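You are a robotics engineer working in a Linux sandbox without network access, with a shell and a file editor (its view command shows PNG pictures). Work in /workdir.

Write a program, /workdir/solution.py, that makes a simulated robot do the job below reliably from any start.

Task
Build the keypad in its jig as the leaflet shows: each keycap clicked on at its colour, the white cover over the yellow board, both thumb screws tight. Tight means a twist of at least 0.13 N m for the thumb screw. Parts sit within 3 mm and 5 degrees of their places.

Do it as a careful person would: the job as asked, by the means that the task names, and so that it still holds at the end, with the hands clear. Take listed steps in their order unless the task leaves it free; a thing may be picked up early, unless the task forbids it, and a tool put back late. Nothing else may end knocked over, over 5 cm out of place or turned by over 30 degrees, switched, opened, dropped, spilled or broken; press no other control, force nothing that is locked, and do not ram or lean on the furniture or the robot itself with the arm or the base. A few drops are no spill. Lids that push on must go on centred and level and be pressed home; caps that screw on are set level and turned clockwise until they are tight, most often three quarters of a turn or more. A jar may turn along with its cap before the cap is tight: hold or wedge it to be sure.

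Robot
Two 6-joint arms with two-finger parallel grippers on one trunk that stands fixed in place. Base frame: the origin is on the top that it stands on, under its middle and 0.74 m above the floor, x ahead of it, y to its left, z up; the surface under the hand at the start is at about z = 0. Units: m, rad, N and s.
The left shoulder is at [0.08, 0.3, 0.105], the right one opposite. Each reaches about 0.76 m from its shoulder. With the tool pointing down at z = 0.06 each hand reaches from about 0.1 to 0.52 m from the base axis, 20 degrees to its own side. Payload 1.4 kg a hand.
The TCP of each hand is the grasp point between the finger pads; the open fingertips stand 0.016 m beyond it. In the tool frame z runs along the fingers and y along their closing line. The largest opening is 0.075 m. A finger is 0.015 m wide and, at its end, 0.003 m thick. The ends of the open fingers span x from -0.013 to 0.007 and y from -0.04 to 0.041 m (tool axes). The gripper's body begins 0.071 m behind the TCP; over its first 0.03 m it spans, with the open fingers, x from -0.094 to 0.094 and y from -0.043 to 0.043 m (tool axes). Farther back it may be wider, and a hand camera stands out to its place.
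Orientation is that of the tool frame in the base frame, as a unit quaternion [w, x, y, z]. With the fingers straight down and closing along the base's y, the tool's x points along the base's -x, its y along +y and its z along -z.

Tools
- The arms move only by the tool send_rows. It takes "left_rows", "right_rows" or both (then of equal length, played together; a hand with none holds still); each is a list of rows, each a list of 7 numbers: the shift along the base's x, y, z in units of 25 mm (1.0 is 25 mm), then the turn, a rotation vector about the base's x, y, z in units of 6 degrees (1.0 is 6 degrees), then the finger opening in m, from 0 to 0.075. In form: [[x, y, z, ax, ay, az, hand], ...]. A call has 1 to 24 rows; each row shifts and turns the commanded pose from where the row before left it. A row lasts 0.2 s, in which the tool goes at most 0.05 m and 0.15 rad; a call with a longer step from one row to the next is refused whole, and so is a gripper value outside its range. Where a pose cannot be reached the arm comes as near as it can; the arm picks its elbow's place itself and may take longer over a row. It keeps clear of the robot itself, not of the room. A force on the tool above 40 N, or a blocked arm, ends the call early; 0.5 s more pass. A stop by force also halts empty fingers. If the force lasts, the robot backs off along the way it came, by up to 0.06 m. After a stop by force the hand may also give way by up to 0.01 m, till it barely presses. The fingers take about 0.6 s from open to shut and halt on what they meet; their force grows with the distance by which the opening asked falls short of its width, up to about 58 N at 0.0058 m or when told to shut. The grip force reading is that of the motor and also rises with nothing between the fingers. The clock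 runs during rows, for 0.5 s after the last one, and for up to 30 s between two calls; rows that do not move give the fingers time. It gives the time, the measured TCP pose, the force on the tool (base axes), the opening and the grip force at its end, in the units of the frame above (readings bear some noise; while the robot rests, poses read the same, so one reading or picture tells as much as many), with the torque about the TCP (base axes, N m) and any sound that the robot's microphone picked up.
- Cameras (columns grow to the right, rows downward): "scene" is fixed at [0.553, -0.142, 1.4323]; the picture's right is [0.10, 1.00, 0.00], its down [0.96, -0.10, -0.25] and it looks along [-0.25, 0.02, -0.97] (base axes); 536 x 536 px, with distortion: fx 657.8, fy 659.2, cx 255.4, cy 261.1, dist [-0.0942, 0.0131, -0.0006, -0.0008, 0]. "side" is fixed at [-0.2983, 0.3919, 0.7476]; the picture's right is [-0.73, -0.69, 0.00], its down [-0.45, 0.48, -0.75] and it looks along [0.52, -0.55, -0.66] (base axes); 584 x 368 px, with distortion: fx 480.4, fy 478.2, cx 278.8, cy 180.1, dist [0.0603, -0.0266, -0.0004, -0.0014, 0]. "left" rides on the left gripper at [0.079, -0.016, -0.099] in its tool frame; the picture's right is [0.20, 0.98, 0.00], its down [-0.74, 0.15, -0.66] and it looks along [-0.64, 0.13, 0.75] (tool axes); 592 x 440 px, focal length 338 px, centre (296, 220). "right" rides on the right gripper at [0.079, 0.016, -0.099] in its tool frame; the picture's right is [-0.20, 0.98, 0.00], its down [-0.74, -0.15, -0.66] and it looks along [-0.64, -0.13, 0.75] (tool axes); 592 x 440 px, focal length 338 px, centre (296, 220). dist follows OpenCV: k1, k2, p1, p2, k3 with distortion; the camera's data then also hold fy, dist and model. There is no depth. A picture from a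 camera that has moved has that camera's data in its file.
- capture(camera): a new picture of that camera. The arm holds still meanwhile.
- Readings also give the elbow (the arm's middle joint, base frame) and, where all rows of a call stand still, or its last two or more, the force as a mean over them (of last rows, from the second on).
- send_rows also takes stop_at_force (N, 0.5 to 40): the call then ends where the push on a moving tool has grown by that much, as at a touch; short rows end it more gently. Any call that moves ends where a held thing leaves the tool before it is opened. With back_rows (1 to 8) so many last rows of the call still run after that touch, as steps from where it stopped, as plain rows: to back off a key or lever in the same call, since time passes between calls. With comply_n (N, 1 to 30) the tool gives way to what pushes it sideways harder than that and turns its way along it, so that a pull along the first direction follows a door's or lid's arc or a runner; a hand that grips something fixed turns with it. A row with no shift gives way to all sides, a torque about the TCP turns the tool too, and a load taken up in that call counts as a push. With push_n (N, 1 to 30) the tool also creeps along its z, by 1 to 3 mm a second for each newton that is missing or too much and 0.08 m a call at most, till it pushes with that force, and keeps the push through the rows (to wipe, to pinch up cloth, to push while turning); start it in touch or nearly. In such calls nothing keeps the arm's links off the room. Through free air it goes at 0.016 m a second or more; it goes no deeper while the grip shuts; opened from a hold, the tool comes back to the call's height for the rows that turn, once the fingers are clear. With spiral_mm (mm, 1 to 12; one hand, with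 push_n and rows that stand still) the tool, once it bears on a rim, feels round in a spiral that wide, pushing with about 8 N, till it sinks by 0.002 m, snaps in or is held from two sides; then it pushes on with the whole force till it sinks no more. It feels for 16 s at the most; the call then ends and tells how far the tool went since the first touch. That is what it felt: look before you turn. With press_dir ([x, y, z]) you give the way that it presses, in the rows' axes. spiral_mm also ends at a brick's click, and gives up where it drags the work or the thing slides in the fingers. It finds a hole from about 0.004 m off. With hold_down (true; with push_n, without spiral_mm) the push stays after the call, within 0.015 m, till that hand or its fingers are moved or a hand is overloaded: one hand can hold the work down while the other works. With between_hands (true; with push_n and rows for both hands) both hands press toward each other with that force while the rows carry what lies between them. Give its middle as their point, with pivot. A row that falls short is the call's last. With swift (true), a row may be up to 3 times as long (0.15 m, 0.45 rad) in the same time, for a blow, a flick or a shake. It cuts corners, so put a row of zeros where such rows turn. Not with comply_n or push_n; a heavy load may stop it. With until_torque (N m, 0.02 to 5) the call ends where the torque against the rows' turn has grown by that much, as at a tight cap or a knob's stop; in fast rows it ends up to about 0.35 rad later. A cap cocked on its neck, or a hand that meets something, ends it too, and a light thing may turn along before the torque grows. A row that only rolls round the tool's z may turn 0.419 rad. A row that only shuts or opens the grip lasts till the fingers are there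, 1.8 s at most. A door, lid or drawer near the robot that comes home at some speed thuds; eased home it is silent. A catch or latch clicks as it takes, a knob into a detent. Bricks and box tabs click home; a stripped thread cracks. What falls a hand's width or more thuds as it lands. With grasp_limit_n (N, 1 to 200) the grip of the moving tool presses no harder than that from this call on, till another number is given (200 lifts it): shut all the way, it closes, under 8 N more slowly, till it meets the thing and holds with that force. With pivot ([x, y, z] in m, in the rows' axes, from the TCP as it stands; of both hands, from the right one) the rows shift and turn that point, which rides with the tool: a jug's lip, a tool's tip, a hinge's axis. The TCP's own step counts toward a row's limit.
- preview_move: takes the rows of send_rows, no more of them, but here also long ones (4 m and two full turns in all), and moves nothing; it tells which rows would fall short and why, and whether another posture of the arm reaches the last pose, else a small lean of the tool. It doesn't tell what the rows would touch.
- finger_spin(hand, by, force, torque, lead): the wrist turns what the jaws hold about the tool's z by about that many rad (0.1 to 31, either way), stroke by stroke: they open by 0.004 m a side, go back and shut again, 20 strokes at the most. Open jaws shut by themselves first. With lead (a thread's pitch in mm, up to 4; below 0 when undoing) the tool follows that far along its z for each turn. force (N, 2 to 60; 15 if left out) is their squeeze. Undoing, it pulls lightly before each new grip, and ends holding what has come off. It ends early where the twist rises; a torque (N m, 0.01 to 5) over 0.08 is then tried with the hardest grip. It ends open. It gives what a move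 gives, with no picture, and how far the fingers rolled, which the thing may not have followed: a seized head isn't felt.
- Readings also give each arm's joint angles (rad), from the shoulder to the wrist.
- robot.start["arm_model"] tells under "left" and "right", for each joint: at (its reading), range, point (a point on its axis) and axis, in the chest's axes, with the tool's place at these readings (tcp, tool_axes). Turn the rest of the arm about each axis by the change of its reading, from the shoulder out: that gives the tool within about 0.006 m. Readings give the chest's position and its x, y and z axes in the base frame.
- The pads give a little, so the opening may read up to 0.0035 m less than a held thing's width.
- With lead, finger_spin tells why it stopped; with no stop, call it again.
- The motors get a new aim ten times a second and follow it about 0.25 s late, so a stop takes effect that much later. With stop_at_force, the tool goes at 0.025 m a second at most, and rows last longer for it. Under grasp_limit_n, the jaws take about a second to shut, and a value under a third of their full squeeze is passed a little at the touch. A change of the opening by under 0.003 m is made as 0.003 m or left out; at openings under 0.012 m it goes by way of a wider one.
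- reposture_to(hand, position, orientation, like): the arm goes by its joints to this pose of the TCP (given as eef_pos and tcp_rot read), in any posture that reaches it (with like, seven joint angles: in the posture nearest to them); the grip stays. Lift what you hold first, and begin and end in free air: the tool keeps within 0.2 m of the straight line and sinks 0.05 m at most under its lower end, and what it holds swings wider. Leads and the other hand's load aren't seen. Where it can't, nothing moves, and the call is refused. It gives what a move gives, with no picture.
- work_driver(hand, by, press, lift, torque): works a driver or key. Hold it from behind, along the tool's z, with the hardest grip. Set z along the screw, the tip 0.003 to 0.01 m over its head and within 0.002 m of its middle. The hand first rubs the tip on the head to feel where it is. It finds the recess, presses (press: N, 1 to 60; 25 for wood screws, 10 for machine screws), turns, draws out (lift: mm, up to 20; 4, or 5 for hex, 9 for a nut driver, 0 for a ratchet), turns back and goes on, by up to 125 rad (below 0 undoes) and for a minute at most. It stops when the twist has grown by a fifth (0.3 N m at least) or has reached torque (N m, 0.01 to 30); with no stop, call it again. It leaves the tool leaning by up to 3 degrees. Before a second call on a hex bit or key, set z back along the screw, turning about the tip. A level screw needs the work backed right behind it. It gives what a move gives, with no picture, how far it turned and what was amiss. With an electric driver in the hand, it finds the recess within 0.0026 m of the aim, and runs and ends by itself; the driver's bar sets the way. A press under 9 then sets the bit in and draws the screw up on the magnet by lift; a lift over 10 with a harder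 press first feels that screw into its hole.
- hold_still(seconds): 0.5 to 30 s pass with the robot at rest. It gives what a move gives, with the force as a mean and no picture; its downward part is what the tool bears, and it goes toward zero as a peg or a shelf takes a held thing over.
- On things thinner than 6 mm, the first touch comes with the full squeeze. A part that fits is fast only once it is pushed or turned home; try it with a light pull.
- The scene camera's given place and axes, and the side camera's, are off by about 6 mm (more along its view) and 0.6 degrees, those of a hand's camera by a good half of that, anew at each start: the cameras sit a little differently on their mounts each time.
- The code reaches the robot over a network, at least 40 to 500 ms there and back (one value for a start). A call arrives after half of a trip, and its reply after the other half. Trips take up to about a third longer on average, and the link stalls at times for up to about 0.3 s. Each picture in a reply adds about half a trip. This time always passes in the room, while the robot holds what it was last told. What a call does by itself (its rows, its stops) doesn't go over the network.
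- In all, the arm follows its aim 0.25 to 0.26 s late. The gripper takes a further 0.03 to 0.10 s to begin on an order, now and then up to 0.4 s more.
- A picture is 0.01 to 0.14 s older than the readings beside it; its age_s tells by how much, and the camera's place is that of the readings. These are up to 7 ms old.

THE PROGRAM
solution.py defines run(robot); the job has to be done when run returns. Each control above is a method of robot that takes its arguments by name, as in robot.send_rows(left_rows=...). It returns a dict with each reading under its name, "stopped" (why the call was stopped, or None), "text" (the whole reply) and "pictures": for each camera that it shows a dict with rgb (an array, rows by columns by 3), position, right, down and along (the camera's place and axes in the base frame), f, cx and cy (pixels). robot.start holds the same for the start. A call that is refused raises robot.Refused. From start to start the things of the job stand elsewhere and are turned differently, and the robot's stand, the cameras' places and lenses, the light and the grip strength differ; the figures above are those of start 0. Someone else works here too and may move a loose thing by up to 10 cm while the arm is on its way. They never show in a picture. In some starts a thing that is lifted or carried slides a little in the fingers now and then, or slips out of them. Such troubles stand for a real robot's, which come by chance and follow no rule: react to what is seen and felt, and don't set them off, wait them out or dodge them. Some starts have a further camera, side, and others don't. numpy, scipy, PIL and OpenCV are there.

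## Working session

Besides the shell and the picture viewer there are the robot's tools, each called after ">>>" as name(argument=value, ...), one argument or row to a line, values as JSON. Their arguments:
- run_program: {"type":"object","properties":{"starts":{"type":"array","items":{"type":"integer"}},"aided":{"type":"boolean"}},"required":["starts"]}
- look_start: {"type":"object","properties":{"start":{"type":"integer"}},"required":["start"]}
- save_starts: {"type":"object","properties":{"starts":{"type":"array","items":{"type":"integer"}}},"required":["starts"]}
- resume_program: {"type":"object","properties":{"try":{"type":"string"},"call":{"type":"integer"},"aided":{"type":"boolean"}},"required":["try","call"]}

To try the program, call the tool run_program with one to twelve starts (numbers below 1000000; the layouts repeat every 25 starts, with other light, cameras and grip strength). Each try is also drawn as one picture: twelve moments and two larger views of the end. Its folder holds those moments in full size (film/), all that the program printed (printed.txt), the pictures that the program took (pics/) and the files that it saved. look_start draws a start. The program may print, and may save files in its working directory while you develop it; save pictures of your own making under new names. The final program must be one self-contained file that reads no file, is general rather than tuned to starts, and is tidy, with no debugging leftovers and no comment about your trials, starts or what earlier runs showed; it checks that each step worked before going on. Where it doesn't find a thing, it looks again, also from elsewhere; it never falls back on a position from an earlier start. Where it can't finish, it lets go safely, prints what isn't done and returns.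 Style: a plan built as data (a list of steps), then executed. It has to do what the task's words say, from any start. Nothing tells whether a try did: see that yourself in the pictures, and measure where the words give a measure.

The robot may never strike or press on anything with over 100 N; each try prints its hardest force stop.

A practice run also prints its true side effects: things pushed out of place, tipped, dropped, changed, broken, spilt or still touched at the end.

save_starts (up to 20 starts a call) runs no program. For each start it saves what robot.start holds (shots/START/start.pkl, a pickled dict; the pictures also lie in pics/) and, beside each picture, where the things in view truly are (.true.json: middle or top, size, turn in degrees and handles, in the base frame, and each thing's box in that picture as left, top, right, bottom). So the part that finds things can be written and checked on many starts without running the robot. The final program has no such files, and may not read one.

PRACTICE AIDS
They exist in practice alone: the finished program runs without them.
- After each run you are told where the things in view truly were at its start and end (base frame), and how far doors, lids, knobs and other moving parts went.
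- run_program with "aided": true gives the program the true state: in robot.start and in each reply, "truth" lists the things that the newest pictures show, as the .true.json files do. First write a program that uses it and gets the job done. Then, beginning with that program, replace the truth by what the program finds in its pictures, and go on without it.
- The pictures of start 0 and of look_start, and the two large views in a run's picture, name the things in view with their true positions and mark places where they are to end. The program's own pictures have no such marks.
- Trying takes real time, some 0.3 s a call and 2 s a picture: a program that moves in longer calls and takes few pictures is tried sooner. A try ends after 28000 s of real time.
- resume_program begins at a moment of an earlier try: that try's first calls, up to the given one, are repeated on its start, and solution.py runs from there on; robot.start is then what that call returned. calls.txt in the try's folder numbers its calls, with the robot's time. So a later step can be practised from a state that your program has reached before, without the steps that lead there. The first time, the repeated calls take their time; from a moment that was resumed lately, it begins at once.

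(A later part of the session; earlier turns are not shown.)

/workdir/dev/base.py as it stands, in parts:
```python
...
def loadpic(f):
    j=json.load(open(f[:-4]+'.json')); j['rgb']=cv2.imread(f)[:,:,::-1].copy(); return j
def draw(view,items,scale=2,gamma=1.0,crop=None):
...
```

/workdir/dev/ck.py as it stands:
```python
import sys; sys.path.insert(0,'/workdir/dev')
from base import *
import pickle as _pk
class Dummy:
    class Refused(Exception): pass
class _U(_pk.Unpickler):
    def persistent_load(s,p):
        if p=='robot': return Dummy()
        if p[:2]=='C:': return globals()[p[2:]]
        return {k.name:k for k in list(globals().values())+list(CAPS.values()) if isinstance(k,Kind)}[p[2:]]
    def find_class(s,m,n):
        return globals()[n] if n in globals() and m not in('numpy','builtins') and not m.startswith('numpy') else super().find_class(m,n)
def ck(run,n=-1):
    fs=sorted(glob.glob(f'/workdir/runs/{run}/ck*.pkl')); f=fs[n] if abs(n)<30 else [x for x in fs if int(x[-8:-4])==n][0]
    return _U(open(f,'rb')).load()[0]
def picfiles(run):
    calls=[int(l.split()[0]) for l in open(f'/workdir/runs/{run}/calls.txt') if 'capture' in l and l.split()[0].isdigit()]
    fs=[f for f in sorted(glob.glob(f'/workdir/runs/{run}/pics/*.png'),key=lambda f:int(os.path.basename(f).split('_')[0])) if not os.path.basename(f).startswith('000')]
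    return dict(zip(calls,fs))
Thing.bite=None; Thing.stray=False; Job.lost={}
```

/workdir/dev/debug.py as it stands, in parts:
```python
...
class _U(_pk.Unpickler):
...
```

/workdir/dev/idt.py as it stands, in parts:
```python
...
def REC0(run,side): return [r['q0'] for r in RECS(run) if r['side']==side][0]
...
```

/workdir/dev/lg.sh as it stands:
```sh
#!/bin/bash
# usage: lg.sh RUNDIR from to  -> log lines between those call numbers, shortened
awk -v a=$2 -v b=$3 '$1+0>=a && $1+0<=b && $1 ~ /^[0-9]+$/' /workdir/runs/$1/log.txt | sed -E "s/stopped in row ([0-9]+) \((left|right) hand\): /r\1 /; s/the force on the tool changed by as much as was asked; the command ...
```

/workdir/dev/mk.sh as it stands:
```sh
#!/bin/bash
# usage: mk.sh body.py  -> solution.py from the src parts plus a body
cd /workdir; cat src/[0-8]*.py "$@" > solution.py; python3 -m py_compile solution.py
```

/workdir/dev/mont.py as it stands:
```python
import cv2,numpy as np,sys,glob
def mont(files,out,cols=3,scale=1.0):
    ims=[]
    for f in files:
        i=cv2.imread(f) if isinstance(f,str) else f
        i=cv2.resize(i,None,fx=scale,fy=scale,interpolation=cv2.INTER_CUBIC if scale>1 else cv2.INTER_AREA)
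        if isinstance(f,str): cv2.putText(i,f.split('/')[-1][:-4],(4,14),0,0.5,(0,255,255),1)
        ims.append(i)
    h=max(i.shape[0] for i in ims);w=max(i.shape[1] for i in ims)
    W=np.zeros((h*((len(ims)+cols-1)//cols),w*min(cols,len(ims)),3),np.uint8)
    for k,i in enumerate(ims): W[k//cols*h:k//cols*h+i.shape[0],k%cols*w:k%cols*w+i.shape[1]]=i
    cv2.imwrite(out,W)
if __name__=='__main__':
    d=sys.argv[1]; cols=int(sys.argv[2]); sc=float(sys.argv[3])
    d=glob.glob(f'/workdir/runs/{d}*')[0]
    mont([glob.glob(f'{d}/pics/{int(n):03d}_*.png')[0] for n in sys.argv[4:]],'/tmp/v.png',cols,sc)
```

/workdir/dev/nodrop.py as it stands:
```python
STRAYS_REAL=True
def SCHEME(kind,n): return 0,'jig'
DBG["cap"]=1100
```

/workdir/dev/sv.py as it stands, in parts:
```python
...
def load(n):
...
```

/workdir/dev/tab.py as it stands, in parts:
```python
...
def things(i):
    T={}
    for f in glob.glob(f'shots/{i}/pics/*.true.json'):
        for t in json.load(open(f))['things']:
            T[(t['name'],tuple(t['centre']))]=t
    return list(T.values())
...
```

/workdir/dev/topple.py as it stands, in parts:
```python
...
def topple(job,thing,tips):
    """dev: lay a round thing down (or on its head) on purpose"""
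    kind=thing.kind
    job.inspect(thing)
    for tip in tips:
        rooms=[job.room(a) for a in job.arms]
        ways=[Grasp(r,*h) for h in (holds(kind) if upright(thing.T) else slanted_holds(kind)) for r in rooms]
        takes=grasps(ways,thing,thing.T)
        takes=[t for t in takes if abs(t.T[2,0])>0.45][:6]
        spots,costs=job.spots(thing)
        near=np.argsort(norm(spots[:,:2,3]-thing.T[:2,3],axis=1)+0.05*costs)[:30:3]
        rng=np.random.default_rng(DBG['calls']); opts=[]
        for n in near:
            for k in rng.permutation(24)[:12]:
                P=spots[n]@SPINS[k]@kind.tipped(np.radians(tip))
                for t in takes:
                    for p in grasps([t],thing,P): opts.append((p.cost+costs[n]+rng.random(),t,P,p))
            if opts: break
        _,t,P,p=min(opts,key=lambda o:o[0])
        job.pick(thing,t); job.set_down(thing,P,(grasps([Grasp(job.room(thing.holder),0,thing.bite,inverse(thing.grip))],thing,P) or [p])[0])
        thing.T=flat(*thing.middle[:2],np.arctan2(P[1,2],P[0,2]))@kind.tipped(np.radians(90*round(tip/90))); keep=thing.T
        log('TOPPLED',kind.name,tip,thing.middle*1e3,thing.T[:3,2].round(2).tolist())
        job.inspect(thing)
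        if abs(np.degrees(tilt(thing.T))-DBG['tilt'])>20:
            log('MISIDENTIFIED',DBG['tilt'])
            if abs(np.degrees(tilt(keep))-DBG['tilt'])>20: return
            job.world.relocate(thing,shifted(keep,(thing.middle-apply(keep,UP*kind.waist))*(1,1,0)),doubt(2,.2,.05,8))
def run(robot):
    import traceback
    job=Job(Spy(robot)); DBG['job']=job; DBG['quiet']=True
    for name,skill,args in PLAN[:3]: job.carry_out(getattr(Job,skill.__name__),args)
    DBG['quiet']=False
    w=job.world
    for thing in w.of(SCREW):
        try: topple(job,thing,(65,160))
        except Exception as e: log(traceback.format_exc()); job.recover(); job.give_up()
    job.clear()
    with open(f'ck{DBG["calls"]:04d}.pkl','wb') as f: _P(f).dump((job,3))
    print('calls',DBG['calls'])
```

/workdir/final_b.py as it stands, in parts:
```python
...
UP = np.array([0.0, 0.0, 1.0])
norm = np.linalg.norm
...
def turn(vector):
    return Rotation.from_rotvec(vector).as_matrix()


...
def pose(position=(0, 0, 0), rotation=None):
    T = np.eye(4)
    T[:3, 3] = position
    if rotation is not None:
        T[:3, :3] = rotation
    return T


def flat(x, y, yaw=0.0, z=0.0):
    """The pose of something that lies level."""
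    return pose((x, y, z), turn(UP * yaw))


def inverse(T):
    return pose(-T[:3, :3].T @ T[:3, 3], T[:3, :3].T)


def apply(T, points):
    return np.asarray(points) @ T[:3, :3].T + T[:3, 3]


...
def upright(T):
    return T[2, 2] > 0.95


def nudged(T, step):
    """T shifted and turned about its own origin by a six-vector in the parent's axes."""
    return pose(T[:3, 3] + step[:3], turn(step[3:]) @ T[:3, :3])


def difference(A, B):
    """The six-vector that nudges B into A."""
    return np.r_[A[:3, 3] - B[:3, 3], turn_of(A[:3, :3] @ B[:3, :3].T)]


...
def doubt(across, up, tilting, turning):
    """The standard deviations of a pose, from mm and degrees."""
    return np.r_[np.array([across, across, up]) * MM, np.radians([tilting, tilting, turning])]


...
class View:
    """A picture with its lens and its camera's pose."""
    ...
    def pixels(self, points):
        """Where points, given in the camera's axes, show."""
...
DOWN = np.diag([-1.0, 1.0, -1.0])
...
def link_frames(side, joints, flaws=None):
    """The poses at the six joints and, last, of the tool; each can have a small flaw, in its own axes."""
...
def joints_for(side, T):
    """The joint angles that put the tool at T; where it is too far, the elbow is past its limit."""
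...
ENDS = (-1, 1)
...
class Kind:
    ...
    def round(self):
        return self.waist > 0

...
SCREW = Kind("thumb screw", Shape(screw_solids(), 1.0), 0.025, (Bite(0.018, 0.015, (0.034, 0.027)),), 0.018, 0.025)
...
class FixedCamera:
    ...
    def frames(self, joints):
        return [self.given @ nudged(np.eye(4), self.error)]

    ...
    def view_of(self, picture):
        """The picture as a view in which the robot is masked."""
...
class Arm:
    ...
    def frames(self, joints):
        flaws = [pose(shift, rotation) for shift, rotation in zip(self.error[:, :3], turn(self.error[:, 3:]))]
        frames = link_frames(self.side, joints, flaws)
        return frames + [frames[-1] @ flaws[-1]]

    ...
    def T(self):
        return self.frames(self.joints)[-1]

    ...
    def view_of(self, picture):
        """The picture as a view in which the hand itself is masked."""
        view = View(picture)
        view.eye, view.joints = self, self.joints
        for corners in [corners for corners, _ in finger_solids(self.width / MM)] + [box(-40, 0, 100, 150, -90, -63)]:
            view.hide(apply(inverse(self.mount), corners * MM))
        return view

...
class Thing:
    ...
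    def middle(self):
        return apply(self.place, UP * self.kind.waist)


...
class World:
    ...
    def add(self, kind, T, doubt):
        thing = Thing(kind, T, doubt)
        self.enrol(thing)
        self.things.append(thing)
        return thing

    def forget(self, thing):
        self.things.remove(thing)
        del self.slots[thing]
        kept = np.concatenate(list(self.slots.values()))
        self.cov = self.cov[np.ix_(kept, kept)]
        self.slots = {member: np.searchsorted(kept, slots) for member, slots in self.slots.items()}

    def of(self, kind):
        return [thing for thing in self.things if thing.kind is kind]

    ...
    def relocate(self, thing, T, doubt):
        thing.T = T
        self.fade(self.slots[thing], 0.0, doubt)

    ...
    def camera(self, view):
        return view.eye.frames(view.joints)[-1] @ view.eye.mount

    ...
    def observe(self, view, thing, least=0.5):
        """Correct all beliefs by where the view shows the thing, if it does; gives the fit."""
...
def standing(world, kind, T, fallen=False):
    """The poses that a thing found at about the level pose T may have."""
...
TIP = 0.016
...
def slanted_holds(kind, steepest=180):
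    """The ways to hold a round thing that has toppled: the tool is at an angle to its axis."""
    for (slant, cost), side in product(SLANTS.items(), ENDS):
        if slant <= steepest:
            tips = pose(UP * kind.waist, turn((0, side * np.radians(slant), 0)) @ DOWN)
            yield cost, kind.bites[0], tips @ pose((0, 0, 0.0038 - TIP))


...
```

>>> run_program(
  starts=[603,605,608,610],
  aided=true,
)

```text
start 603: the program ran to its end; ended at 212 s after 113 calls; force stops 0; side effects: none; picture: runs/050_start603/film.png
truly, at the start (base frame, m): grey keypad case middle [0.234, 0.172, 0.016], turned -92.0 degrees; yellow keypad board middle [0.237, 0.449, 0.019], turned -119.0 degrees; white keypad cover middle [0.461, 0.549, 0.011], turned 32.0 degrees; red keycap middle [0.28, -0.227, 0.008], turned -9.0 degrees; red keycap middle [0.356, -0.015, 0.008], turned 10.0 degrees; green keycap middle [0.169, 0.076, 0.008], turned -54.0 degrees; green keycap middle [0.284, -0.117, 0.008], turned 125.0 degrees; blue keycap middle [0.378, -0.183, 0.008], turned 89.0 degrees; blue keycap middle [0.176, -0.071, 0.008], turned -88.0 degrees; orange keycap middle [0.392, 0.024, 0.008], turned -122.0 degrees; orange keycap middle [0.208, -0.193, 0.008], turned 24.0 degrees; black keycap middle [0.231, -0.112, 0.008], turned -87.0 degrees; thumb screw middle [0.509, -0.124, 0.013], turned -97.0 degrees; thumb screw middle [0.458, -0.076, 0.013], turned -175.0 degrees; leaflet middle [0.586, 0.165, 0.133], turned -89.0 degrees; screw block middle [0.385, -0.1, 0.007], turned -90.0 degrees
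truly, at the end (base frame, m): grey keypad case middle [0.234, 0.172, 0.016], turned -92.0 degrees; yellow keypad board middle [0.237, 0.449, 0.019], turned -119.0 degrees; white keypad cover middle [0.461, 0.549, 0.011], turned 32.0 degrees; red keycap middle [0.28, -0.227, 0.008], turned -9.0 degrees; red keycap middle [0.356, -0.015, 0.008], turned 10.0 degrees; green keycap middle [0.169, 0.076, 0.008], turned -54.0 degrees; green keycap middle [0.284, -0.117, 0.008], turned 125.0 degrees; blue keycap middle [0.378, -0.183, 0.008], turned 89.0 degrees; blue keycap middle [0.176, -0.071, 0.008], turned -88.0 degrees; orange keycap middle [0.392, 0.024, 0.008], turned -122.0 degrees; orange keycap middle [0.208, -0.193, 0.008], turned 24.0 degrees; black keycap middle [0.231, -0.112, 0.008], turned -87.0 degrees; black keycap middle [0.337, -0.261, 0.008], turned 104.0 degrees; thumb screw middle [0.482, -0.147, 0.009], turned -100.0 degrees; thumb screw middle [0.454, -0.087, 0.009], turned -103.0 degrees; board rest middle [0.237, 0.449, 0.007], turned -119.0 degrees
calls 113

start 605: the program ran to its end; ended at 223 s after 113 calls; force stops 0; side effects: none; picture: runs/050_start605/film.png
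truly, at the start (base frame, m): grey keypad case middle [0.186, 0.192, 0.016], turned -106.0 degrees; yellow keypad board middle [0.179, 0.452, 0.019], turned -88.0 degrees; white keypad cover middle [0.491, 0.464, 0.011], turned 12.0 degrees; red keycap middle [0.274, -0.224, 0.008], turned -147.0 degrees; red keycap middle [0.222, 0.001, 0.008], turned -81.0 degrees; green keycap middle [0.393, 0.009, 0.008], turned 72.0 degrees; green keycap middle [0.262, -0.166, 0.008], turned -122.0 degrees; blue keycap middle [0.336, -0.272, 0.008], turned 50.0 degrees; blue keycap middle [0.122, -0.05, 0.008], turned 63.0 degrees; orange keycap middle [0.331, -0.075, 0.008], turned -157.0 degrees; orange keycap middle [0.079, -0.171, 0.008], turned 112.0 degrees; black keycap middle [0.269, -0.106, 0.008], turned -117.0 degrees; black keycap middle [0.32, -0.179, 0.008], turned -49.0 degrees; thumb screw middle [0.531, -0.089, 0.013], turned -169.0 degrees; thumb screw middle [0.385, -0.172, 0.017], turned -90.0 degrees; screw block middle [0.385, -0.15, 0.007], turned -90.0 degrees
truly, at the end (base frame, m): grey keypad case middle [0.186, 0.192, 0.016], turned -106.0 degrees; yellow keypad board middle [0.179, 0.452, 0.019], turned -88.0 degrees; white keypad cover middle [0.491, 0.464, 0.011], turned 12.0 degrees; red keycap middle [0.274, -0.224, 0.008], turned -147.0 degrees; red keycap middle [0.222, 0.001, 0.008], turned -81.0 degrees; green keycap middle [0.393, 0.009, 0.008], turned 72.0 degrees; green keycap middle [0.262, -0.166, 0.008], turned -122.0 degrees; blue keycap middle [0.336, -0.272, 0.008], turned 50.0 degrees; blue keycap middle [0.122, -0.05, 0.008], turned 63.0 degrees; orange keycap middle [0.331, -0.075, 0.008], turned -157.0 degrees; orange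 keycap middle [0.079, -0.171, 0.008], turned 112.0 degrees; black keycap middle [0.269, -0.106, 0.008], turned -117.0 degrees; black keycap middle [0.32, -0.179, 0.008], turned -49.0 degrees; thumb screw middle [0.491, -0.086, 0.009], turned -59.0 degrees; thumb screw middle [0.379, -0.237, 0.009], turned -56.0 degrees; board rest middle [0.179, 0.452, 0.007], turned -88.0 degrees
calls 113

start 608: the program ran to its end; ended at 181 s after 82 calls; force stops 0; side effects: none; picture: runs/050_start608/film.png
truly, at the start (base frame, m): grey keypad case middle [0.206, 0.216, 0.016], turned 100.0 degrees; yellow keypad board middle [0.219, 0.473, 0.019], turned -125.0 degrees; white keypad cover middle [0.406, 0.473, 0.011], turned -67.0 degrees; red keycap middle [0.153, -0.095, 0.008], turned -95.0 degrees; red keycap middle [0.27, 0.042, 0.008], turned 46.0 degrees; green keycap middle [0.173, -0.012, 0.008], turned -97.0 degrees; green keycap middle [0.195, -0.142, 0.008], turned -62.0 degrees; blue keycap middle [0.272, -0.286, 0.008], turned 58.0 degrees; blue keycap middle [0.289, -0.157, 0.008], turned 15.0 degrees; orange keycap middle [0.333, -0.098, 0.008], turned -74.0 degrees; orange keycap middle [0.261, -0.211, 0.008], turned 106.0 degrees; black keycap middle [0.311, 0.001, 0.008], turned -82.0 degrees; black keycap middle [0.271, -0.097, 0.008], turned 51.0 degrees; thumb screw middle [0.45, 0.08, 0.013], turned -55.0 degrees; thumb screw middle [0.452, 0.001, 0.013], turned 107.0 degrees; leaflet middle [0.595, 0.172, 0.133], turned -91.0 degrees
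truly, at the end (base frame, m): grey keypad case middle [0.206, 0.216, 0.016], turned 100.0 degrees; yellow keypad board middle [0.219, 0.473, 0.019], turned -125.0 degrees; white keypad cover middle [0.406, 0.473, 0.011], turned -67.0 degrees; red keycap middle [0.153, -0.095, 0.008], turned -95.0 degrees; red keycap middle [0.27, 0.042, 0.008], turned 46.0 degrees; green keycap middle [0.173, -0.012, 0.008], turned -97.0 degrees; green keycap middle [0.195, -0.142, 0.008], turned -62.0 degrees; blue keycap middle [0.272, -0.286, 0.008], turned 58.0 degrees; blue keycap middle [0.289, -0.157, 0.008], turned 15.0 degrees; orange keycap middle [0.333, -0.098, 0.008], turned -74.0 degrees; orange keycap middle [0.261, -0.211, 0.008], turned 106.0 degrees; black keycap middle [0.311, 0.001, 0.008], turned -82.0 degrees; black keycap middle [0.271, -0.097, 0.008], turned 51.0 degrees; thumb screw middle [0.443, 0.092, 0.009], turned 38.0 degrees; thumb screw middle [0.415, -0.083, 0.009], turned 173.0 degrees; board rest middle [0.219, 0.473, 0.007], turned -125.0 degrees
calls 82

start 610: the program ran to its end; ended at 198 s after 109 calls; force stops 0; side effects: none; picture: runs/050_start610/film.png
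truly, at the start (base frame, m): grey keypad case middle [0.161, -0.107, 0.016], turned 109.0 degrees; yellow keypad board middle [0.262, 0.185, 0.019], turned -65.0 degrees; white keypad cover middle [0.467, 0.094, 0.011], turned 150.0 degrees; red keycap middle [0.135, -0.513, 0.008], turned -32.0 degrees; red keycap middle [0.268, -0.27, 0.008], turned -155.0 degrees; green keycap middle [0.251, -0.336, 0.008], turned -22.0 degrees; green keycap middle [0.256, -0.452, 0.008], turned 102.0 degrees; blue keycap middle [0.425, -0.58, 0.008], turned -116.0 degrees; blue keycap middle [0.205, -0.383, 0.008], turned 115.0 degrees; orange keycap middle [0.329, -0.398, 0.008], turned -15.0 degrees; orange keycap middle [0.28, -0.59, 0.008], turned 143.0 degrees; black keycap middle [0.156, -0.307, 0.008], turned -117.0 degrees; black keycap middle [0.373, -0.488, 0.008], turned 103.0 degrees; thumb screw middle [0.397, -0.308, 0.017], turned -99.0 degrees; thumb screw middle [0.39, -0.352, 0.017], turned -99.0 degrees; board rest middle [0.262, 0.185, 0.007], turned -65.0 degrees
truly, at the end (base frame, m): grey keypad case middle [0.161, -0.107, 0.016], turned 109.0 degrees; yellow keypad board middle [0.262, 0.185, 0.019], turned -65.0 degrees; white keypad cover middle [0.467, 0.094, 0.011], turned 150.0 degrees; red keycap middle [0.135, -0.513, 0.008], turned -32.0 degrees; red keycap middle [0.268, -0.27, 0.008], turned -155.0 degrees; green keycap middle [0.251, -0.336, 0.008], turned -22.0 degrees; green keycap middle [0.256, -0.452, 0.008], turned 102.0 degrees; blue keycap middle [0.425, -0.58, 0.008], turned -116.0 degrees; blue keycap middle [0.205, -0.383, 0.008], turned 115.0 degrees; orange keycap middle [0.329, -0.398, 0.008], turned -15.0 degrees;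 orange keycap middle [0.28, -0.59, 0.008], turned 143.0 degrees; black keycap middle [0.156, -0.307, 0.008], turned -117.0 degrees; black keycap middle [0.373, -0.488, 0.008], turned 103.0 degrees; thumb screw middle [0.442, -0.248, 0.009], turned -135.0 degrees; thumb screw middle [0.326, -0.337, 0.009], turned -133.0 degrees; screw block middle [0.395, -0.33, 0.007], turned -98.0 degrees
calls 109
```

```bash
cd /workdir; grep -h "IDENT\|TOPPLED\|Error\|Trouble\|contact" runs/050_start60[38]/log.txt | cut -c1-170
```

```text
  34    IDENTIFY thumb screw 0.96 mid [ 514.7 -123.7   18. ] axis [0.0, 0.0, 1.0] TRUE [509.0 -124.0 0.0 yaw -97.0 tilt 0.0] 0
  51    contact [ 2.  -0.8  0.2][-0.6 -0.4  0.1] [-0.6  0.3  0.7]
  53 TOPPLED thumb screw 65 [ 492.  -150.8    8.9] [-0.97, 0.26, 0.0]
  62    IDENTIFY thumb screw 0.83 mid [ 484.  -147.8    8.9] axis [-0.99, 0.17, 0.0] TRUE [482.0 -147.0 -4.0 yaw -100.0 tilt 0.0] 90
ValueError: min() iterable argument is empty
  78    IDENTIFY thumb screw 0.95 mid [462.9 -75.9  18. ] axis [0.0, 0.0, 1.0] TRUE [458.0 -76.0 0.0 yaw -175.0 tilt 0.0] 0
  95    contact [ 2.  -1.   0.7][-0.1 -0.7 -0.4] [-0.1  0.   0.1]
  97 TOPPLED thumb screw 65 [461.8 -90.9   8.9] [-0.97, 0.26, 0.0]
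 110    IDENTIFY thumb screw 0.83 mid [454.7 -86.3   8.9] axis [-0.98, 0.22, 0.0] TRUE [454.0 -87.0 -4.0 yaw -103.0 tilt 0.0] 90
ValueError: min() iterable argument is empty
  33    IDENTIFY thumb screw 0.99 mid [442.6   0.6  18. ] axis [0.0, 0.0, 1.0] TRUE [452.0 1.0 0.0 yaw 107.0 tilt 0.0] 0
    raise Trouble(f"the {thing.kind.name} {reason}")
<run_path>.Trouble: the thumb screw is not where it was
  53    IDENTIFY thumb screw 0.99 mid [440.8  79.5  18. ] axis [0.0, 0.0, 1.0] TRUE [450.0 80.0 0.0 yaw -55.0 tilt 0.0] 0
  68    contact [ 0.8 -0.6  1.1][-0.5 -0.4  0.1] [-0.3 -0.4  0.2]
  70 TOPPLED thumb screw 65 [430.7  89.5   8.9] [-0.71, 0.71, 0.0]
  79    IDENTIFY thumb screw 0.74 mid [431.5  95.5   8.9] axis [-0.62, 0.79, 0.0] TRUE [443.0 92.0 -4.0 yaw 38.0 tilt 0.0] 90
ValueError: min() iterable argument is empty
```

```bash
cd /workdir; python3 - <<'EOF'
s=open('dev/topple.py').read()
s=s.replace("else slanted_holds(kind))","else [(0,kind.bites[0],pose(UP*kind.waist,turn((0,side*np.radians(sl),0))@DOWN)@pose((0,0,0.0038-TIP))) for side in ENDS for sl in (112,120,128)])")
s=s.replace("if abs(t.T[2,0])>0.45][:6]","if abs(t.T[2,0])>0.45 or not upright(thing.T)][:8]")
s=s.replace("(65,160)","(65,150)")
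open('dev/topple.py','w').write(s)
EOF
dev/mk.sh dev/debug.py dev/trace.py dev/nodrop.py dev/drop.py dev/topple.py
```

```text
(no output)
```

>>> run_program(
  starts=[603,610],
  aided=true,
)

```text
start 603: the program ran to its end; ended at 207 s after 114 calls; force stops 0; side effects: none; picture: runs/051_start603/film.png
truly, at the start (base frame, m): grey keypad case middle [0.234, 0.172, 0.016], turned -92.0 degrees; yellow keypad board middle [0.237, 0.449, 0.019], turned -119.0 degrees; white keypad cover middle [0.461, 0.549, 0.011], turned 32.0 degrees; red keycap middle [0.28, -0.227, 0.008], turned -9.0 degrees; red keycap middle [0.356, -0.015, 0.008], turned 10.0 degrees; green keycap middle [0.169, 0.076, 0.008], turned -54.0 degrees; green keycap middle [0.284, -0.117, 0.008], turned 125.0 degrees; blue keycap middle [0.378, -0.183, 0.008], turned 89.0 degrees; blue keycap middle [0.176, -0.071, 0.008], turned -88.0 degrees; orange keycap middle [0.392, 0.024, 0.008], turned -122.0 degrees; orange keycap middle [0.208, -0.193, 0.008], turned 24.0 degrees; black keycap middle [0.231, -0.112, 0.008], turned -87.0 degrees; thumb screw middle [0.509, -0.124, 0.013], turned -97.0 degrees; thumb screw middle [0.458, -0.076, 0.013], turned -175.0 degrees; leaflet middle [0.586, 0.165, 0.133], turned -89.0 degrees; screw block middle [0.385, -0.1, 0.007], turned -90.0 degrees
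truly, at the end (base frame, m): grey keypad case middle [0.234, 0.172, 0.016], turned -92.0 degrees; yellow keypad board middle [0.237, 0.449, 0.019], turned -119.0 degrees; white keypad cover middle [0.461, 0.549, 0.011], turned 32.0 degrees; red keycap middle [0.28, -0.227, 0.008], turned -9.0 degrees; red keycap middle [0.356, -0.015, 0.008], turned 10.0 degrees; green keycap middle [0.169, 0.076, 0.008], turned -54.0 degrees; green keycap middle [0.284, -0.117, 0.008], turned 125.0 degrees; blue keycap middle [0.378, -0.183, 0.008], turned 89.0 degrees; blue keycap middle [0.176, -0.071, 0.008], turned -88.0 degrees; orange keycap middle [0.392, 0.024, 0.008], turned -122.0 degrees; orange keycap middle [0.208, -0.193, 0.008], turned 24.0 degrees; black keycap middle [0.231, -0.112, 0.008], turned -87.0 degrees; black keycap middle [0.337, -0.261, 0.008], turned 104.0 degrees; thumb screw middle [0.495, -0.147, 0.009], turned -1.0 degrees; thumb screw middle [0.454, -0.058, 0.009], turned -105.0 degrees; board rest middle [0.237, 0.449, 0.007], turned -119.0 degrees
calls 114

start 610: the program ran to its end; ended at 118 s after 62 calls; force stops 0; side effects: none; picture: runs/051_start610/film.png
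truly, at the start (base frame, m): grey keypad case middle [0.161, -0.107, 0.016], turned 109.0 degrees; yellow keypad board middle [0.262, 0.185, 0.019], turned -65.0 degrees; white keypad cover middle [0.467, 0.094, 0.011], turned 150.0 degrees; red keycap middle [0.135, -0.513, 0.008], turned -32.0 degrees; red keycap middle [0.268, -0.27, 0.008], turned -155.0 degrees; green keycap middle [0.251, -0.336, 0.008], turned -22.0 degrees; green keycap middle [0.256, -0.452, 0.008], turned 102.0 degrees; blue keycap middle [0.425, -0.58, 0.008], turned -116.0 degrees; blue keycap middle [0.205, -0.383, 0.008], turned 115.0 degrees; orange keycap middle [0.329, -0.398, 0.008], turned -15.0 degrees; orange keycap middle [0.28, -0.59, 0.008], turned 143.0 degrees; black keycap middle [0.156, -0.307, 0.008], turned -117.0 degrees; black keycap middle [0.373, -0.488, 0.008], turned 103.0 degrees; thumb screw middle [0.397, -0.308, 0.017], turned -99.0 degrees; thumb screw middle [0.39, -0.352, 0.017], turned -99.0 degrees; board rest middle [0.262, 0.185, 0.007], turned -65.0 degrees
truly, at the end (base frame, m): grey keypad case middle [0.161, -0.107, 0.016], turned 109.0 degrees; yellow keypad board middle [0.262, 0.185, 0.019], turned -65.0 degrees; white keypad cover middle [0.467, 0.094, 0.011], turned 150.0 degrees; red keycap middle [0.135, -0.513, 0.008], turned -32.0 degrees; red keycap middle [0.268, -0.27, 0.008], turned -155.0 degrees; green keycap middle [0.251, -0.336, 0.008], turned -22.0 degrees; green keycap middle [0.256, -0.452, 0.008], turned 102.0 degrees; blue keycap middle [0.425, -0.58, 0.008], turned -116.0 degrees; blue keycap middle [0.205, -0.383, 0.008], turned 115.0 degrees; orange keycap middle [0.329, -0.398, 0.008], turned -15.0 degrees;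 orange keycap middle [0.28, -0.59, 0.008], turned 143.0 degrees; black keycap middle [0.156, -0.307, 0.008], turned -117.0 degrees; black keycap middle [0.373, -0.488, 0.008], turned 103.0 degrees; thumb screw middle [0.402, -0.313, 0.017], turned -89.0 degrees; thumb screw middle [0.397, -0.357, 0.017], turned -83.0 degrees; board rest middle [0.262, 0.185, 0.007], turned -65.0 degrees
calls 62
```

```bash
cd /workdir; grep -h "IDENT\|TOPPLED\|Error\|Trouble\|contact\|pick\|File" runs/051_start6*/log.txt | cut -c1-170; dev/lg.sh 051_start610 22 64 200 | grep -v "head pan"; grep -h "IDENT\|TOPPLED\|Error\|Trouble\|contact\|pick" runs/050_start610/log.txt | cut -c1-170
```

```text
  36    IDENTIFY thumb screw 0.97 mid [ 514.6 -124.1   18. ] axis [0.0, 0.0, 1.0] TRUE [509.0 -124.0 0.0 yaw -97.0 tilt 0.0] 0
  36  pick thumb screw [514.6 -124.1 0.0 yaw 0.1 tilt 0.0] right bite 0.018 cost 2.7 lean -28
  52    contact [0.5 4.6 1.9][ 2.7  0.3 -0.3] [ 0.  -0.7  2. ]
  54 TOPPLED thumb screw 65 [ 490.2 -146.     8.9] [-0.0, -1.0, 0.0]
  63    IDENTIFY thumb screw 0.79 mid [ 503.4 -150.2    8.9] axis [-0.03, -1.0, 0.0] TRUE [495.0 -147.0 -4.0 yaw -1.0 tilt 0.0] 90
  File "solution.py", line 2477, in run
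  File "solution.py", line 2461, in topple
ValueError: min() iterable argument is empty
  79    IDENTIFY thumb screw 0.97 mid [463.  -74.3  18. ] axis [0.0, 0.0, 1.0] TRUE [458.0 -76.0 0.0 yaw -175.0 tilt 0.0] 0
  79  pick thumb screw [463.0 -74.3 0.0 yaw -0.1 tilt 0.0] right bite 0.018 cost 2.8 lean 28
  96    contact [ 1.2 -1.1  1.1][ 0.1 -0.4 -0.2] [0.  0.2 0.5]
  98 TOPPLED thumb screw 65 [461.1 -61.    8.9] [-0.97, 0.26, 0.0]
 111    IDENTIFY thumb screw 0.81 mid [454.8 -55.8   8.9] axis [-0.97, 0.26, 0.0] TRUE [454.0 -58.0 -4.0 yaw -105.0 tilt 0.0] 90
  File "solution.py", line 2477, in run
  File "solution.py", line 2461, in topple
ValueError: min() iterable argument is empty
  32    IDENTIFY thumb screw 0.92 mid [ 381.1 -349.2   32. ] axis [0.0, 0.0, 1.0] TRUE [390.0 -352.0 4.0 yaw -99.0 tilt 0.0] 0
  32  pick thumb screw [381.1 -349.2 14.0 yaw -0.0 tilt 0.0] right bite 0.018 cost 2.7 lean 28
  File "solution.py", line 2477, in run
  File "solution.py", line 2462, in topple
    job.pick(thing,t); job.set_down(thing,P,(grasps([Grasp(job.room(thing.holder),0,thing.bite,inverse(thing.grip))],thing,P) or [p])[0])
  File "solution.py", line 2307, in g
  File "solution.py", line 1952, in pick
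    raise Trouble(f"the fingers missed the {kind.name}")
<run_path>.Trouble: the fingers missed the thumb screw
  52    IDENTIFY thumb screw 0.92 mid [ 391.5 -300.8   32. ] axis [0.0, 0.0, 1.0] TRUE [400.0 -304.0 4.0 yaw -94.0 tilt 0.0] 0
  52  pick thumb screw [391.5 -300.8 14.0 yaw 0.1 tilt 0.0] right bite 0.018 cost 2.7 lean 28
  File "solution.py", line 2477, in run
  File "solution.py", line 2462, in topple
    job.pick(thing,t); job.set_down(thing,P,(grasps([Grasp(job.room(thing.holder),0,thing.bite,inverse(thing.grip))],thing,P) or [p])[0])
  File "solution.py", line 2307, in g
  File "solution.py", line 1952, in pick
    raise Trouble(f"the fingers missed the {kind.name}")
<run_path>.Trouble: the fingers missed the thumb screw
 23 gland 0.141
 23 gland 0.034
 23 STOCK missing [] | screw block [385.6 -331.3 -0.0 yaw 80.5 tilt 0.0] | case [155.9 -111.2 -0.0 yaw 108.2 tilt 0.0] | board [258.4 186.3 13.0 yaw -65.2 tilt 0.0] | cover [462.2 94.6 0.1 yaw 149.2 t
 32 IDENTIFY thumb screw 0.92 mid [ 381.1 -349.2 32. ] axis [0.0, 0.0, 1.0] TRUE [390.0 -352.0 4.0 yaw -99.0 tilt 0.0] 0
 32 pick thumb screw [381.1 -349.2 14.0 yaw -0.0 tilt 0.0] right bite 0.018 cost 2.7 lean 28
 36 look jig 0.58 screw 0.98 thumb 1.00 thumb 0.99 [381.6 -350.3 14.0 yaw -90.0 tilt 0.0] TRUE [390.0 -352.0 4.0 yaw -99.0 tilt 0.0] 0
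 38 lowered [-1.3 -0.2 -0.7][-0.1 0.1 0.3] [-0.3 0.4 0.5]
 39 shut 0.0
 40 Traceback (most recent call last):
 52 IDENTIFY thumb screw 0.92 mid [ 391.5 -300.8 32. ] axis [0.0, 0.0, 1.0] TRUE [400.0 -304.0 4.0 yaw -94.0 tilt 0.0] 0
 52 pick thumb screw [391.5 -300.8 14.0 yaw 0.1 tilt 0.0] right bite 0.018 cost 2.7 lean 28
 55 look jig 0.80 screw 0.00 thumb 0.93 thumb 1.00 [389.9 -303.7 14.0 yaw 90.1 tilt 0.0] TRUE [400.0 -304.0 4.0 yaw -94.0 tilt 0.0] 0
 57 lowered [ 0.7 -0.4 -0.2][ 0.1 0.2 -0.2] [-1. 0.7 0.8]
 58 shut 0.0
 59 Traceback (most recent call last):
  32    IDENTIFY thumb screw 0.92 mid [ 381.7 -348.9   32. ] axis [0.0, 0.0, 1.0] TRUE [390.0 -352.0 4.0 yaw -99.0 tilt 0.0] 0
  32  pick thumb screw [381.7 -348.9 14.0 yaw -0.0 tilt 0.0] right bite 0.018 cost 2.7 lean 28
  49    contact [ 1.2 -0.1  3.8][-0.3 -0.1  0.1] [-1.6 -0.4  0.4]
  51 TOPPLED thumb screw 65 [ 311.2 -330.1    8.9] [-0.71, 0.71, 0.0]
  60    IDENTIFY thumb screw 0.75 mid [ 314.3 -332.7    8.9] axis [-0.72, 0.69, 0.0] TRUE [326.0 -337.0 -4.0 yaw -133.0 tilt 0.0] 90
ValueError: min() iterable argument is empty
  72    IDENTIFY thumb screw 0.95 mid [ 388.7 -305.7   32. ] axis [0.0, 0.0, 1.0] TRUE [397.0 -309.0 4.0 yaw -97.0 tilt 0.0] 0
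  72  pick thumb screw [388.7 -305.7 14.0 yaw -0.1 tilt 0.0] right bite 0.018 cost 2.7 lean 28
  91    contact [-1.3 -1.2  3.5][ 0.2 -0.8 -0.5] [-1.6 -0.7  0.1]
  93 TOPPLED thumb screw 65 [ 428.6 -241.1    8.9] [-0.71, 0.71, 0.0]
 106    IDENTIFY thumb screw 0.87 mid [ 431.4 -244.4    8.9] axis [-0.7, 0.71, 0.0] TRUE [442.0 -248.0 -4.0 yaw -135.0 tilt 0.0] 90
ValueError: min() iterable argument is empty
```

```bash
cd /workdir; cat dev/base.py; cat > dev/id3.py <<'EOF'
exec(open('/workdir/dev/idt.py').read().split("KINDS=")[0])
def fm(T): return f'[{T[0,3]*1e3:.1f} {T[1,3]*1e3:.1f} {T[2,3]*1e3:.1f} axis {T[:3,2].round(2).tolist()}]'
def cases():
    for f in sorted(glob.glob('/workdir/runs/05*/idn*.pkl')):
        run=f.split('/')[-2]
        job,vs,n,tr=_U(open(f,'rb')).load(); pf=picfiles(run); views=[]
        for eye,joints,c,free in vs:
            v=View(loadpic(pf[c])); v.eye,v.joints,v.n=eye,joints,c; v.free=np.unpackbits(free)[:v.free.size].reshape(v.free.shape); views.append(v)
        yield run+f[-8:-4],job.world,views,job.world.things[n],tr
    for pics in ((408,412,414),(426,429,433),(447,450,454),(471,474,478))[1:]:
        job=ck('051_start603'); w=job.world; arm=job.arms[1]
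        m0=inverse(link_frames('right',REC0('051_start603','right'))[-1])@View(loadpic('/workdir/runs/051_start603/pics/000_right.png')).T
        for t in w.of(SCREW): w.forget(t)
        w.add(SCREW,flat(0.5147,-0.1237),doubt(1,.2,.05,.01))
        views=[]
        for n in pics:
            p=loadpic(f'/workdir/runs/049_start603/pics/{n}_right.png'); arm.joints=joints_for('right',View(p).T@inverse(m0)); arm.width=0.034
            views.append(arm.view_of(p)); views[-1].n=n
        c=np.mean([arm.frames(v.joints)[-1][:2,3] for v in views],0)
        yield f'049_603_{pics[0]}',w,views,w.add(SCREW,flat(*c),doubt(4,.2,.05,.01)),dict(tilt=180,centre=[*c,0.013])
def trials(world,views,thing):
    kind,out=thing.kind,[]
    for T in standing(world, kind, flat(*thing.middle[:2]), fallen=True):
        for across, turning in ((4, 10), (1.5, 5), (0.5, 2)):
            rough = doubt(across, 0.2, 0.05, 0.01 if abs(T[2, 2]) > 0.9 else turning)
            world.relocate(thing, T, rough)
            fits = [world.observe(view, thing, least=np.inf) for view in views]
            steps = [difference(world.camera(view) @ found.T, T) for view, found in zip(views, fits)]
            T0=T; T = nudged(T, np.average(steps, 0, [found.score ** 4 + 1e-9 for found in fits]) * (1, 1, 0, 0, 0, 1))
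        out.append((sum(f.sought*(f.score-0.7) for f in fits),T,fits,steps))
    return out
if __name__=='__main__':
  ims=[]
  for name,w,views,t,tr in cases():
    if len(sys.argv)>1 and not any(a in name for a in sys.argv[1:]): continue
    print(name,len(views),tr['tilt'],np.round(tr['centre'],3))
    for s,T,fits,steps in sorted(trials(w,views,t),key=lambda o:-o[0])[:4]:
        print(f'   {s:.0f}',fm(T),[(round(f.score,2),f.sought) for f in fits],[round(norm(d[:3])*1e3,1) for d in steps])
        if len(ims)<36:
          for v,f in zip(views,fits):
            c=v.pixels(apply(f.T,UP*0.013)); ims.append(draw(v,[(t.kind.shape,f.T)],3,crop=(max(c[0]-40,0),max(c[1]-40,0),c[0]+40,c[1]+40)))
  mont([cv2.resize(i,(220,220)) for i in ims],'/tmp/v.png',6,1.0)
EOF
cd dev; time python3 id3.py 049_ 051_start610
```

```text
import glob,json,pickle,sys,os
for _f in sorted(glob.glob('/workdir/src/[0-8]*.py')):
    exec(compile(open(_f).read(),_f,'exec'))
from mont import mont
np.set_printoptions(precision=2,suppress=True,linewidth=170)
def loadpic(f):
    j=json.load(open(f[:-4]+'.json')); j['rgb']=cv2.imread(f)[:,:,::-1].copy(); return j
def draw(view,items,scale=2,gamma=1.0,crop=None):
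    im=(255*(view.rgb/255)**gamma).astype(np.uint8)[:,:,::-1]
    im=cv2.resize(im,None,fx=scale,fy=scale,interpolation=cv2.INTER_CUBIC)
    for it in items:
        sh,T=it[:2]; o=Outline(view,sh,T,*it[2:],most=2000)
        if len(o.points)==0: continue
        at,n,off,al=o.search(T,2)
        for p,f,a in zip(at,off,al):
            q=(p+0.5)*scale-0.5
            cv2.circle(im,(int(q[0]*16),int(q[1]*16)),int(7*scale),(0,255,0) if a>0 and abs(f)<1 else (255,0,255),-1,cv2.LINE_AA,4)
    if crop: im=im[int(crop[1]*scale):int(crop[3]*scale),int(crop[0]*scale):int(crop[2]*scale)]
    return im
051_start6100032 3 0 [ 0.39 -0.35  0.02]
   46 [381.1 -349.2 14.0 axis [0.0, 0.0, 1.0]] [(0.97, 69), (0.84, 70), (0.96, 69)] [np.float64(3.1), np.float64(5.0), np.float64(9.1)]
   45 [380.8 -349.2 4.0 axis [0.0, 0.0, 1.0]] [(0.96, 70), (0.86, 69), (0.94, 69)] [np.float64(9.8), np.float64(10.9), np.float64(1.6)]
   -88 [380.7 -349.6 40.0 axis [0.0, -0.0, -1.0]] [(0.51, 136), (0.47, 136), (0.48, 136)] [np.float64(6.4), np.float64(6.9), np.float64(2.2)]
   -90 [382.1 -366.4 22.9 axis [0.02, 1.0, 0.0]] [(0.54, 85), (0.25, 80), (0.41, 137)] [np.float64(9.5), np.float64(4.2), np.float64(2.8)]
051_start6100052 3 0 [ 0.4  -0.3   0.02]
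   46 [391.5 -300.8 14.0 axis [0.0, 0.0, 1.0]] [(0.99, 69), (0.92, 69), (0.86, 68)] [np.float64(4.0), np.float64(4.1), np.float64(9.1)]
   46 [391.0 -300.9 4.0 axis [0.0, 0.0, 1.0]] [(0.97, 68), (0.93, 69), (0.87, 69)] [np.float64(8.6), np.float64(9.6), np.float64(2.0)]
   -80 [409.0 -305.2 22.9 axis [-0.99, 0.14, 0.0]] [(0.39, 101), (0.44, 94), (0.42, 90)] [np.float64(4.1), np.float64(6.4), np.float64(2.4)]
   -88 [407.3 -308.2 22.9 axis [-0.9, 0.43, 0.0]] [(0.36, 79), (0.43, 95), (0.33, 94)] [np.float64(6.1), np.float64(7.0), np.float64(5.4)]
049_603_426 3 180 [ 0.46 -0.12  0.01]
   26 [459.5 -114.4 0.0 axis [0.0, 0.0, 1.0]] [(0.86, 75), (0.94, 68), (0.67, 70)] [np.float64(10.7), np.float64(10.6), np.float64(11.9)]
   25 [457.8 -111.3 26.0 axis [0.0, -0.0, -1.0]] [(0.68, 131), (0.7, 141), (0.9, 139)] [np.float64(7.3), np.float64(2.0), np.float64(9.0)]
   -82 [442.4 -117.2 8.9 axis [0.98, 0.2, 0.0]] [(0.41, 83), (0.44, 135), (0.42, 83)] [np.float64(1.4), np.float64(5.3), np.float64(1.5)]
   -85 [458.6 -99.2 8.9 axis [0.07, -1.0, 0.0]] [(0.43, 138), (0.29, 81), (0.54, 94)] [np.float64(6.4), np.float64(2.0), np.float64(3.9)]
049_603_447 3 180 [ 0.46 -0.11  0.01]
   31 [459.9 -112.4 0.0 axis [0.0, 0.0, 1.0]] [(0.78, 69), (0.88, 67), (0.89, 72)] [np.float64(11.8), np.float64(10.4), np.float64(16.4)]
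   11 [460.4 -113.2 26.0 axis [0.0, 0.0, -1.0]] [(0.75, 135), (0.72, 145), (0.72, 133)] [np.float64(3.8), np.float64(1.2), np.float64(4.9)]
   -89 [459.6 -97.4 8.9 axis [0.09, -1.0, 0.0]] [(0.43, 134), (0.29, 79), (0.48, 98)] [np.float64(6.5), np.float64(4.6), np.float64(3.0)]
   -92 [475.8 -118.5 8.9 axis [-0.91, 0.42, 0.0]] [(0.3, 79), (0.39, 78), (0.42, 130)] [np.float64(2.3), np.float64(2.7), np.float64(7.0)]
049_603_471 3 180 [ 0.47 -0.12  0.01]
   34 [461.8 -112.3 0.0 axis [0.0, 0.0, 1.0]] [(0.85, 74), (0.88, 68), (0.86, 70)] [np.float64(10.1), np.float64(9.5), np.float64(15.9)]
   33 [461.0 -110.3 26.0 axis [0.0, 0.0, -1.0]] [(0.69, 132), (0.75, 139), (0.9, 136)] [np.float64(7.6), np.float64(2.4), np.float64(8.8)]
   -84 [445.8 -117.0 8.9 axis [0.98, 0.18, 0.0]] [(0.48, 84), (0.39, 135), (0.41, 81)] [np.float64(1.3), np.float64(5.7), np.float64(1.4)]
   -86 [477.8 -106.2 8.9 axis [-0.93, -0.36, 0.0]] [(0.26, 93), (0.52, 92), (0.33, 78)] [np.float64(3.6), np.float64(1.6), np.float64(2.4)]
real	0m21.764s
user	0m21.439s
sys	0m0.741s
```

```bash
cd /workdir/dev; sed -i 's/key=lambda o:-o\[0\])\[:4\]/key=lambda o:-o[0])[:2]/; s/\[round(norm(d\[:3\])\*1e3,1) for d in steps\]/[(d[:3]*1e3).round().tolist() for d in steps]/' id3.py; python3 id3.py 049_
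```

```text
049_603_426 3 180 [ 0.46 -0.12  0.01]
   26 [459.5 -114.4 0.0 axis [0.0, 0.0, 1.0]] [(0.86, 75), (0.94, 68), (0.67, 70)] [[1.0, -1.0, -11.0], [1.0, 1.0, -11.0], [-1.0, 2.0, -12.0]]
   25 [457.8 -111.3 26.0 axis [0.0, -0.0, -1.0]] [(0.68, 131), (0.7, 141), (0.9, 139)] [[2.0, -6.0, -4.0], [1.0, -1.0, 1.0], [-2.0, 3.0, -8.0]]
049_603_447 3 180 [ 0.46 -0.11  0.01]
   31 [459.9 -112.4 0.0 axis [0.0, 0.0, 1.0]] [(0.78, 69), (0.88, 67), (0.89, 72)] [[1.0, -3.0, -11.0], [1.0, 1.0, -10.0], [-1.0, 3.0, -16.0]]
   11 [460.4 -113.2 26.0 axis [0.0, 0.0, -1.0]] [(0.75, 135), (0.72, 145), (0.72, 133)] [[1.0, -3.0, -2.0], [1.0, 1.0, 0.0], [-1.0, 3.0, -4.0]]
049_603_471 3 180 [ 0.47 -0.12  0.01]
   34 [461.8 -112.3 0.0 axis [0.0, 0.0, 1.0]] [(0.85, 74), (0.88, 68), (0.86, 70)] [[1.0, -1.0, -10.0], [0.0, 1.0, -9.0], [-1.0, 4.0, -15.0]]
   33 [461.0 -110.3 26.0 axis [0.0, 0.0, -1.0]] [(0.69, 132), (0.75, 139), (0.9, 136)] [[2.0, -6.0, -4.0], [2.0, -2.0, 1.0], [-1.0, 3.0, -8.0]]
```

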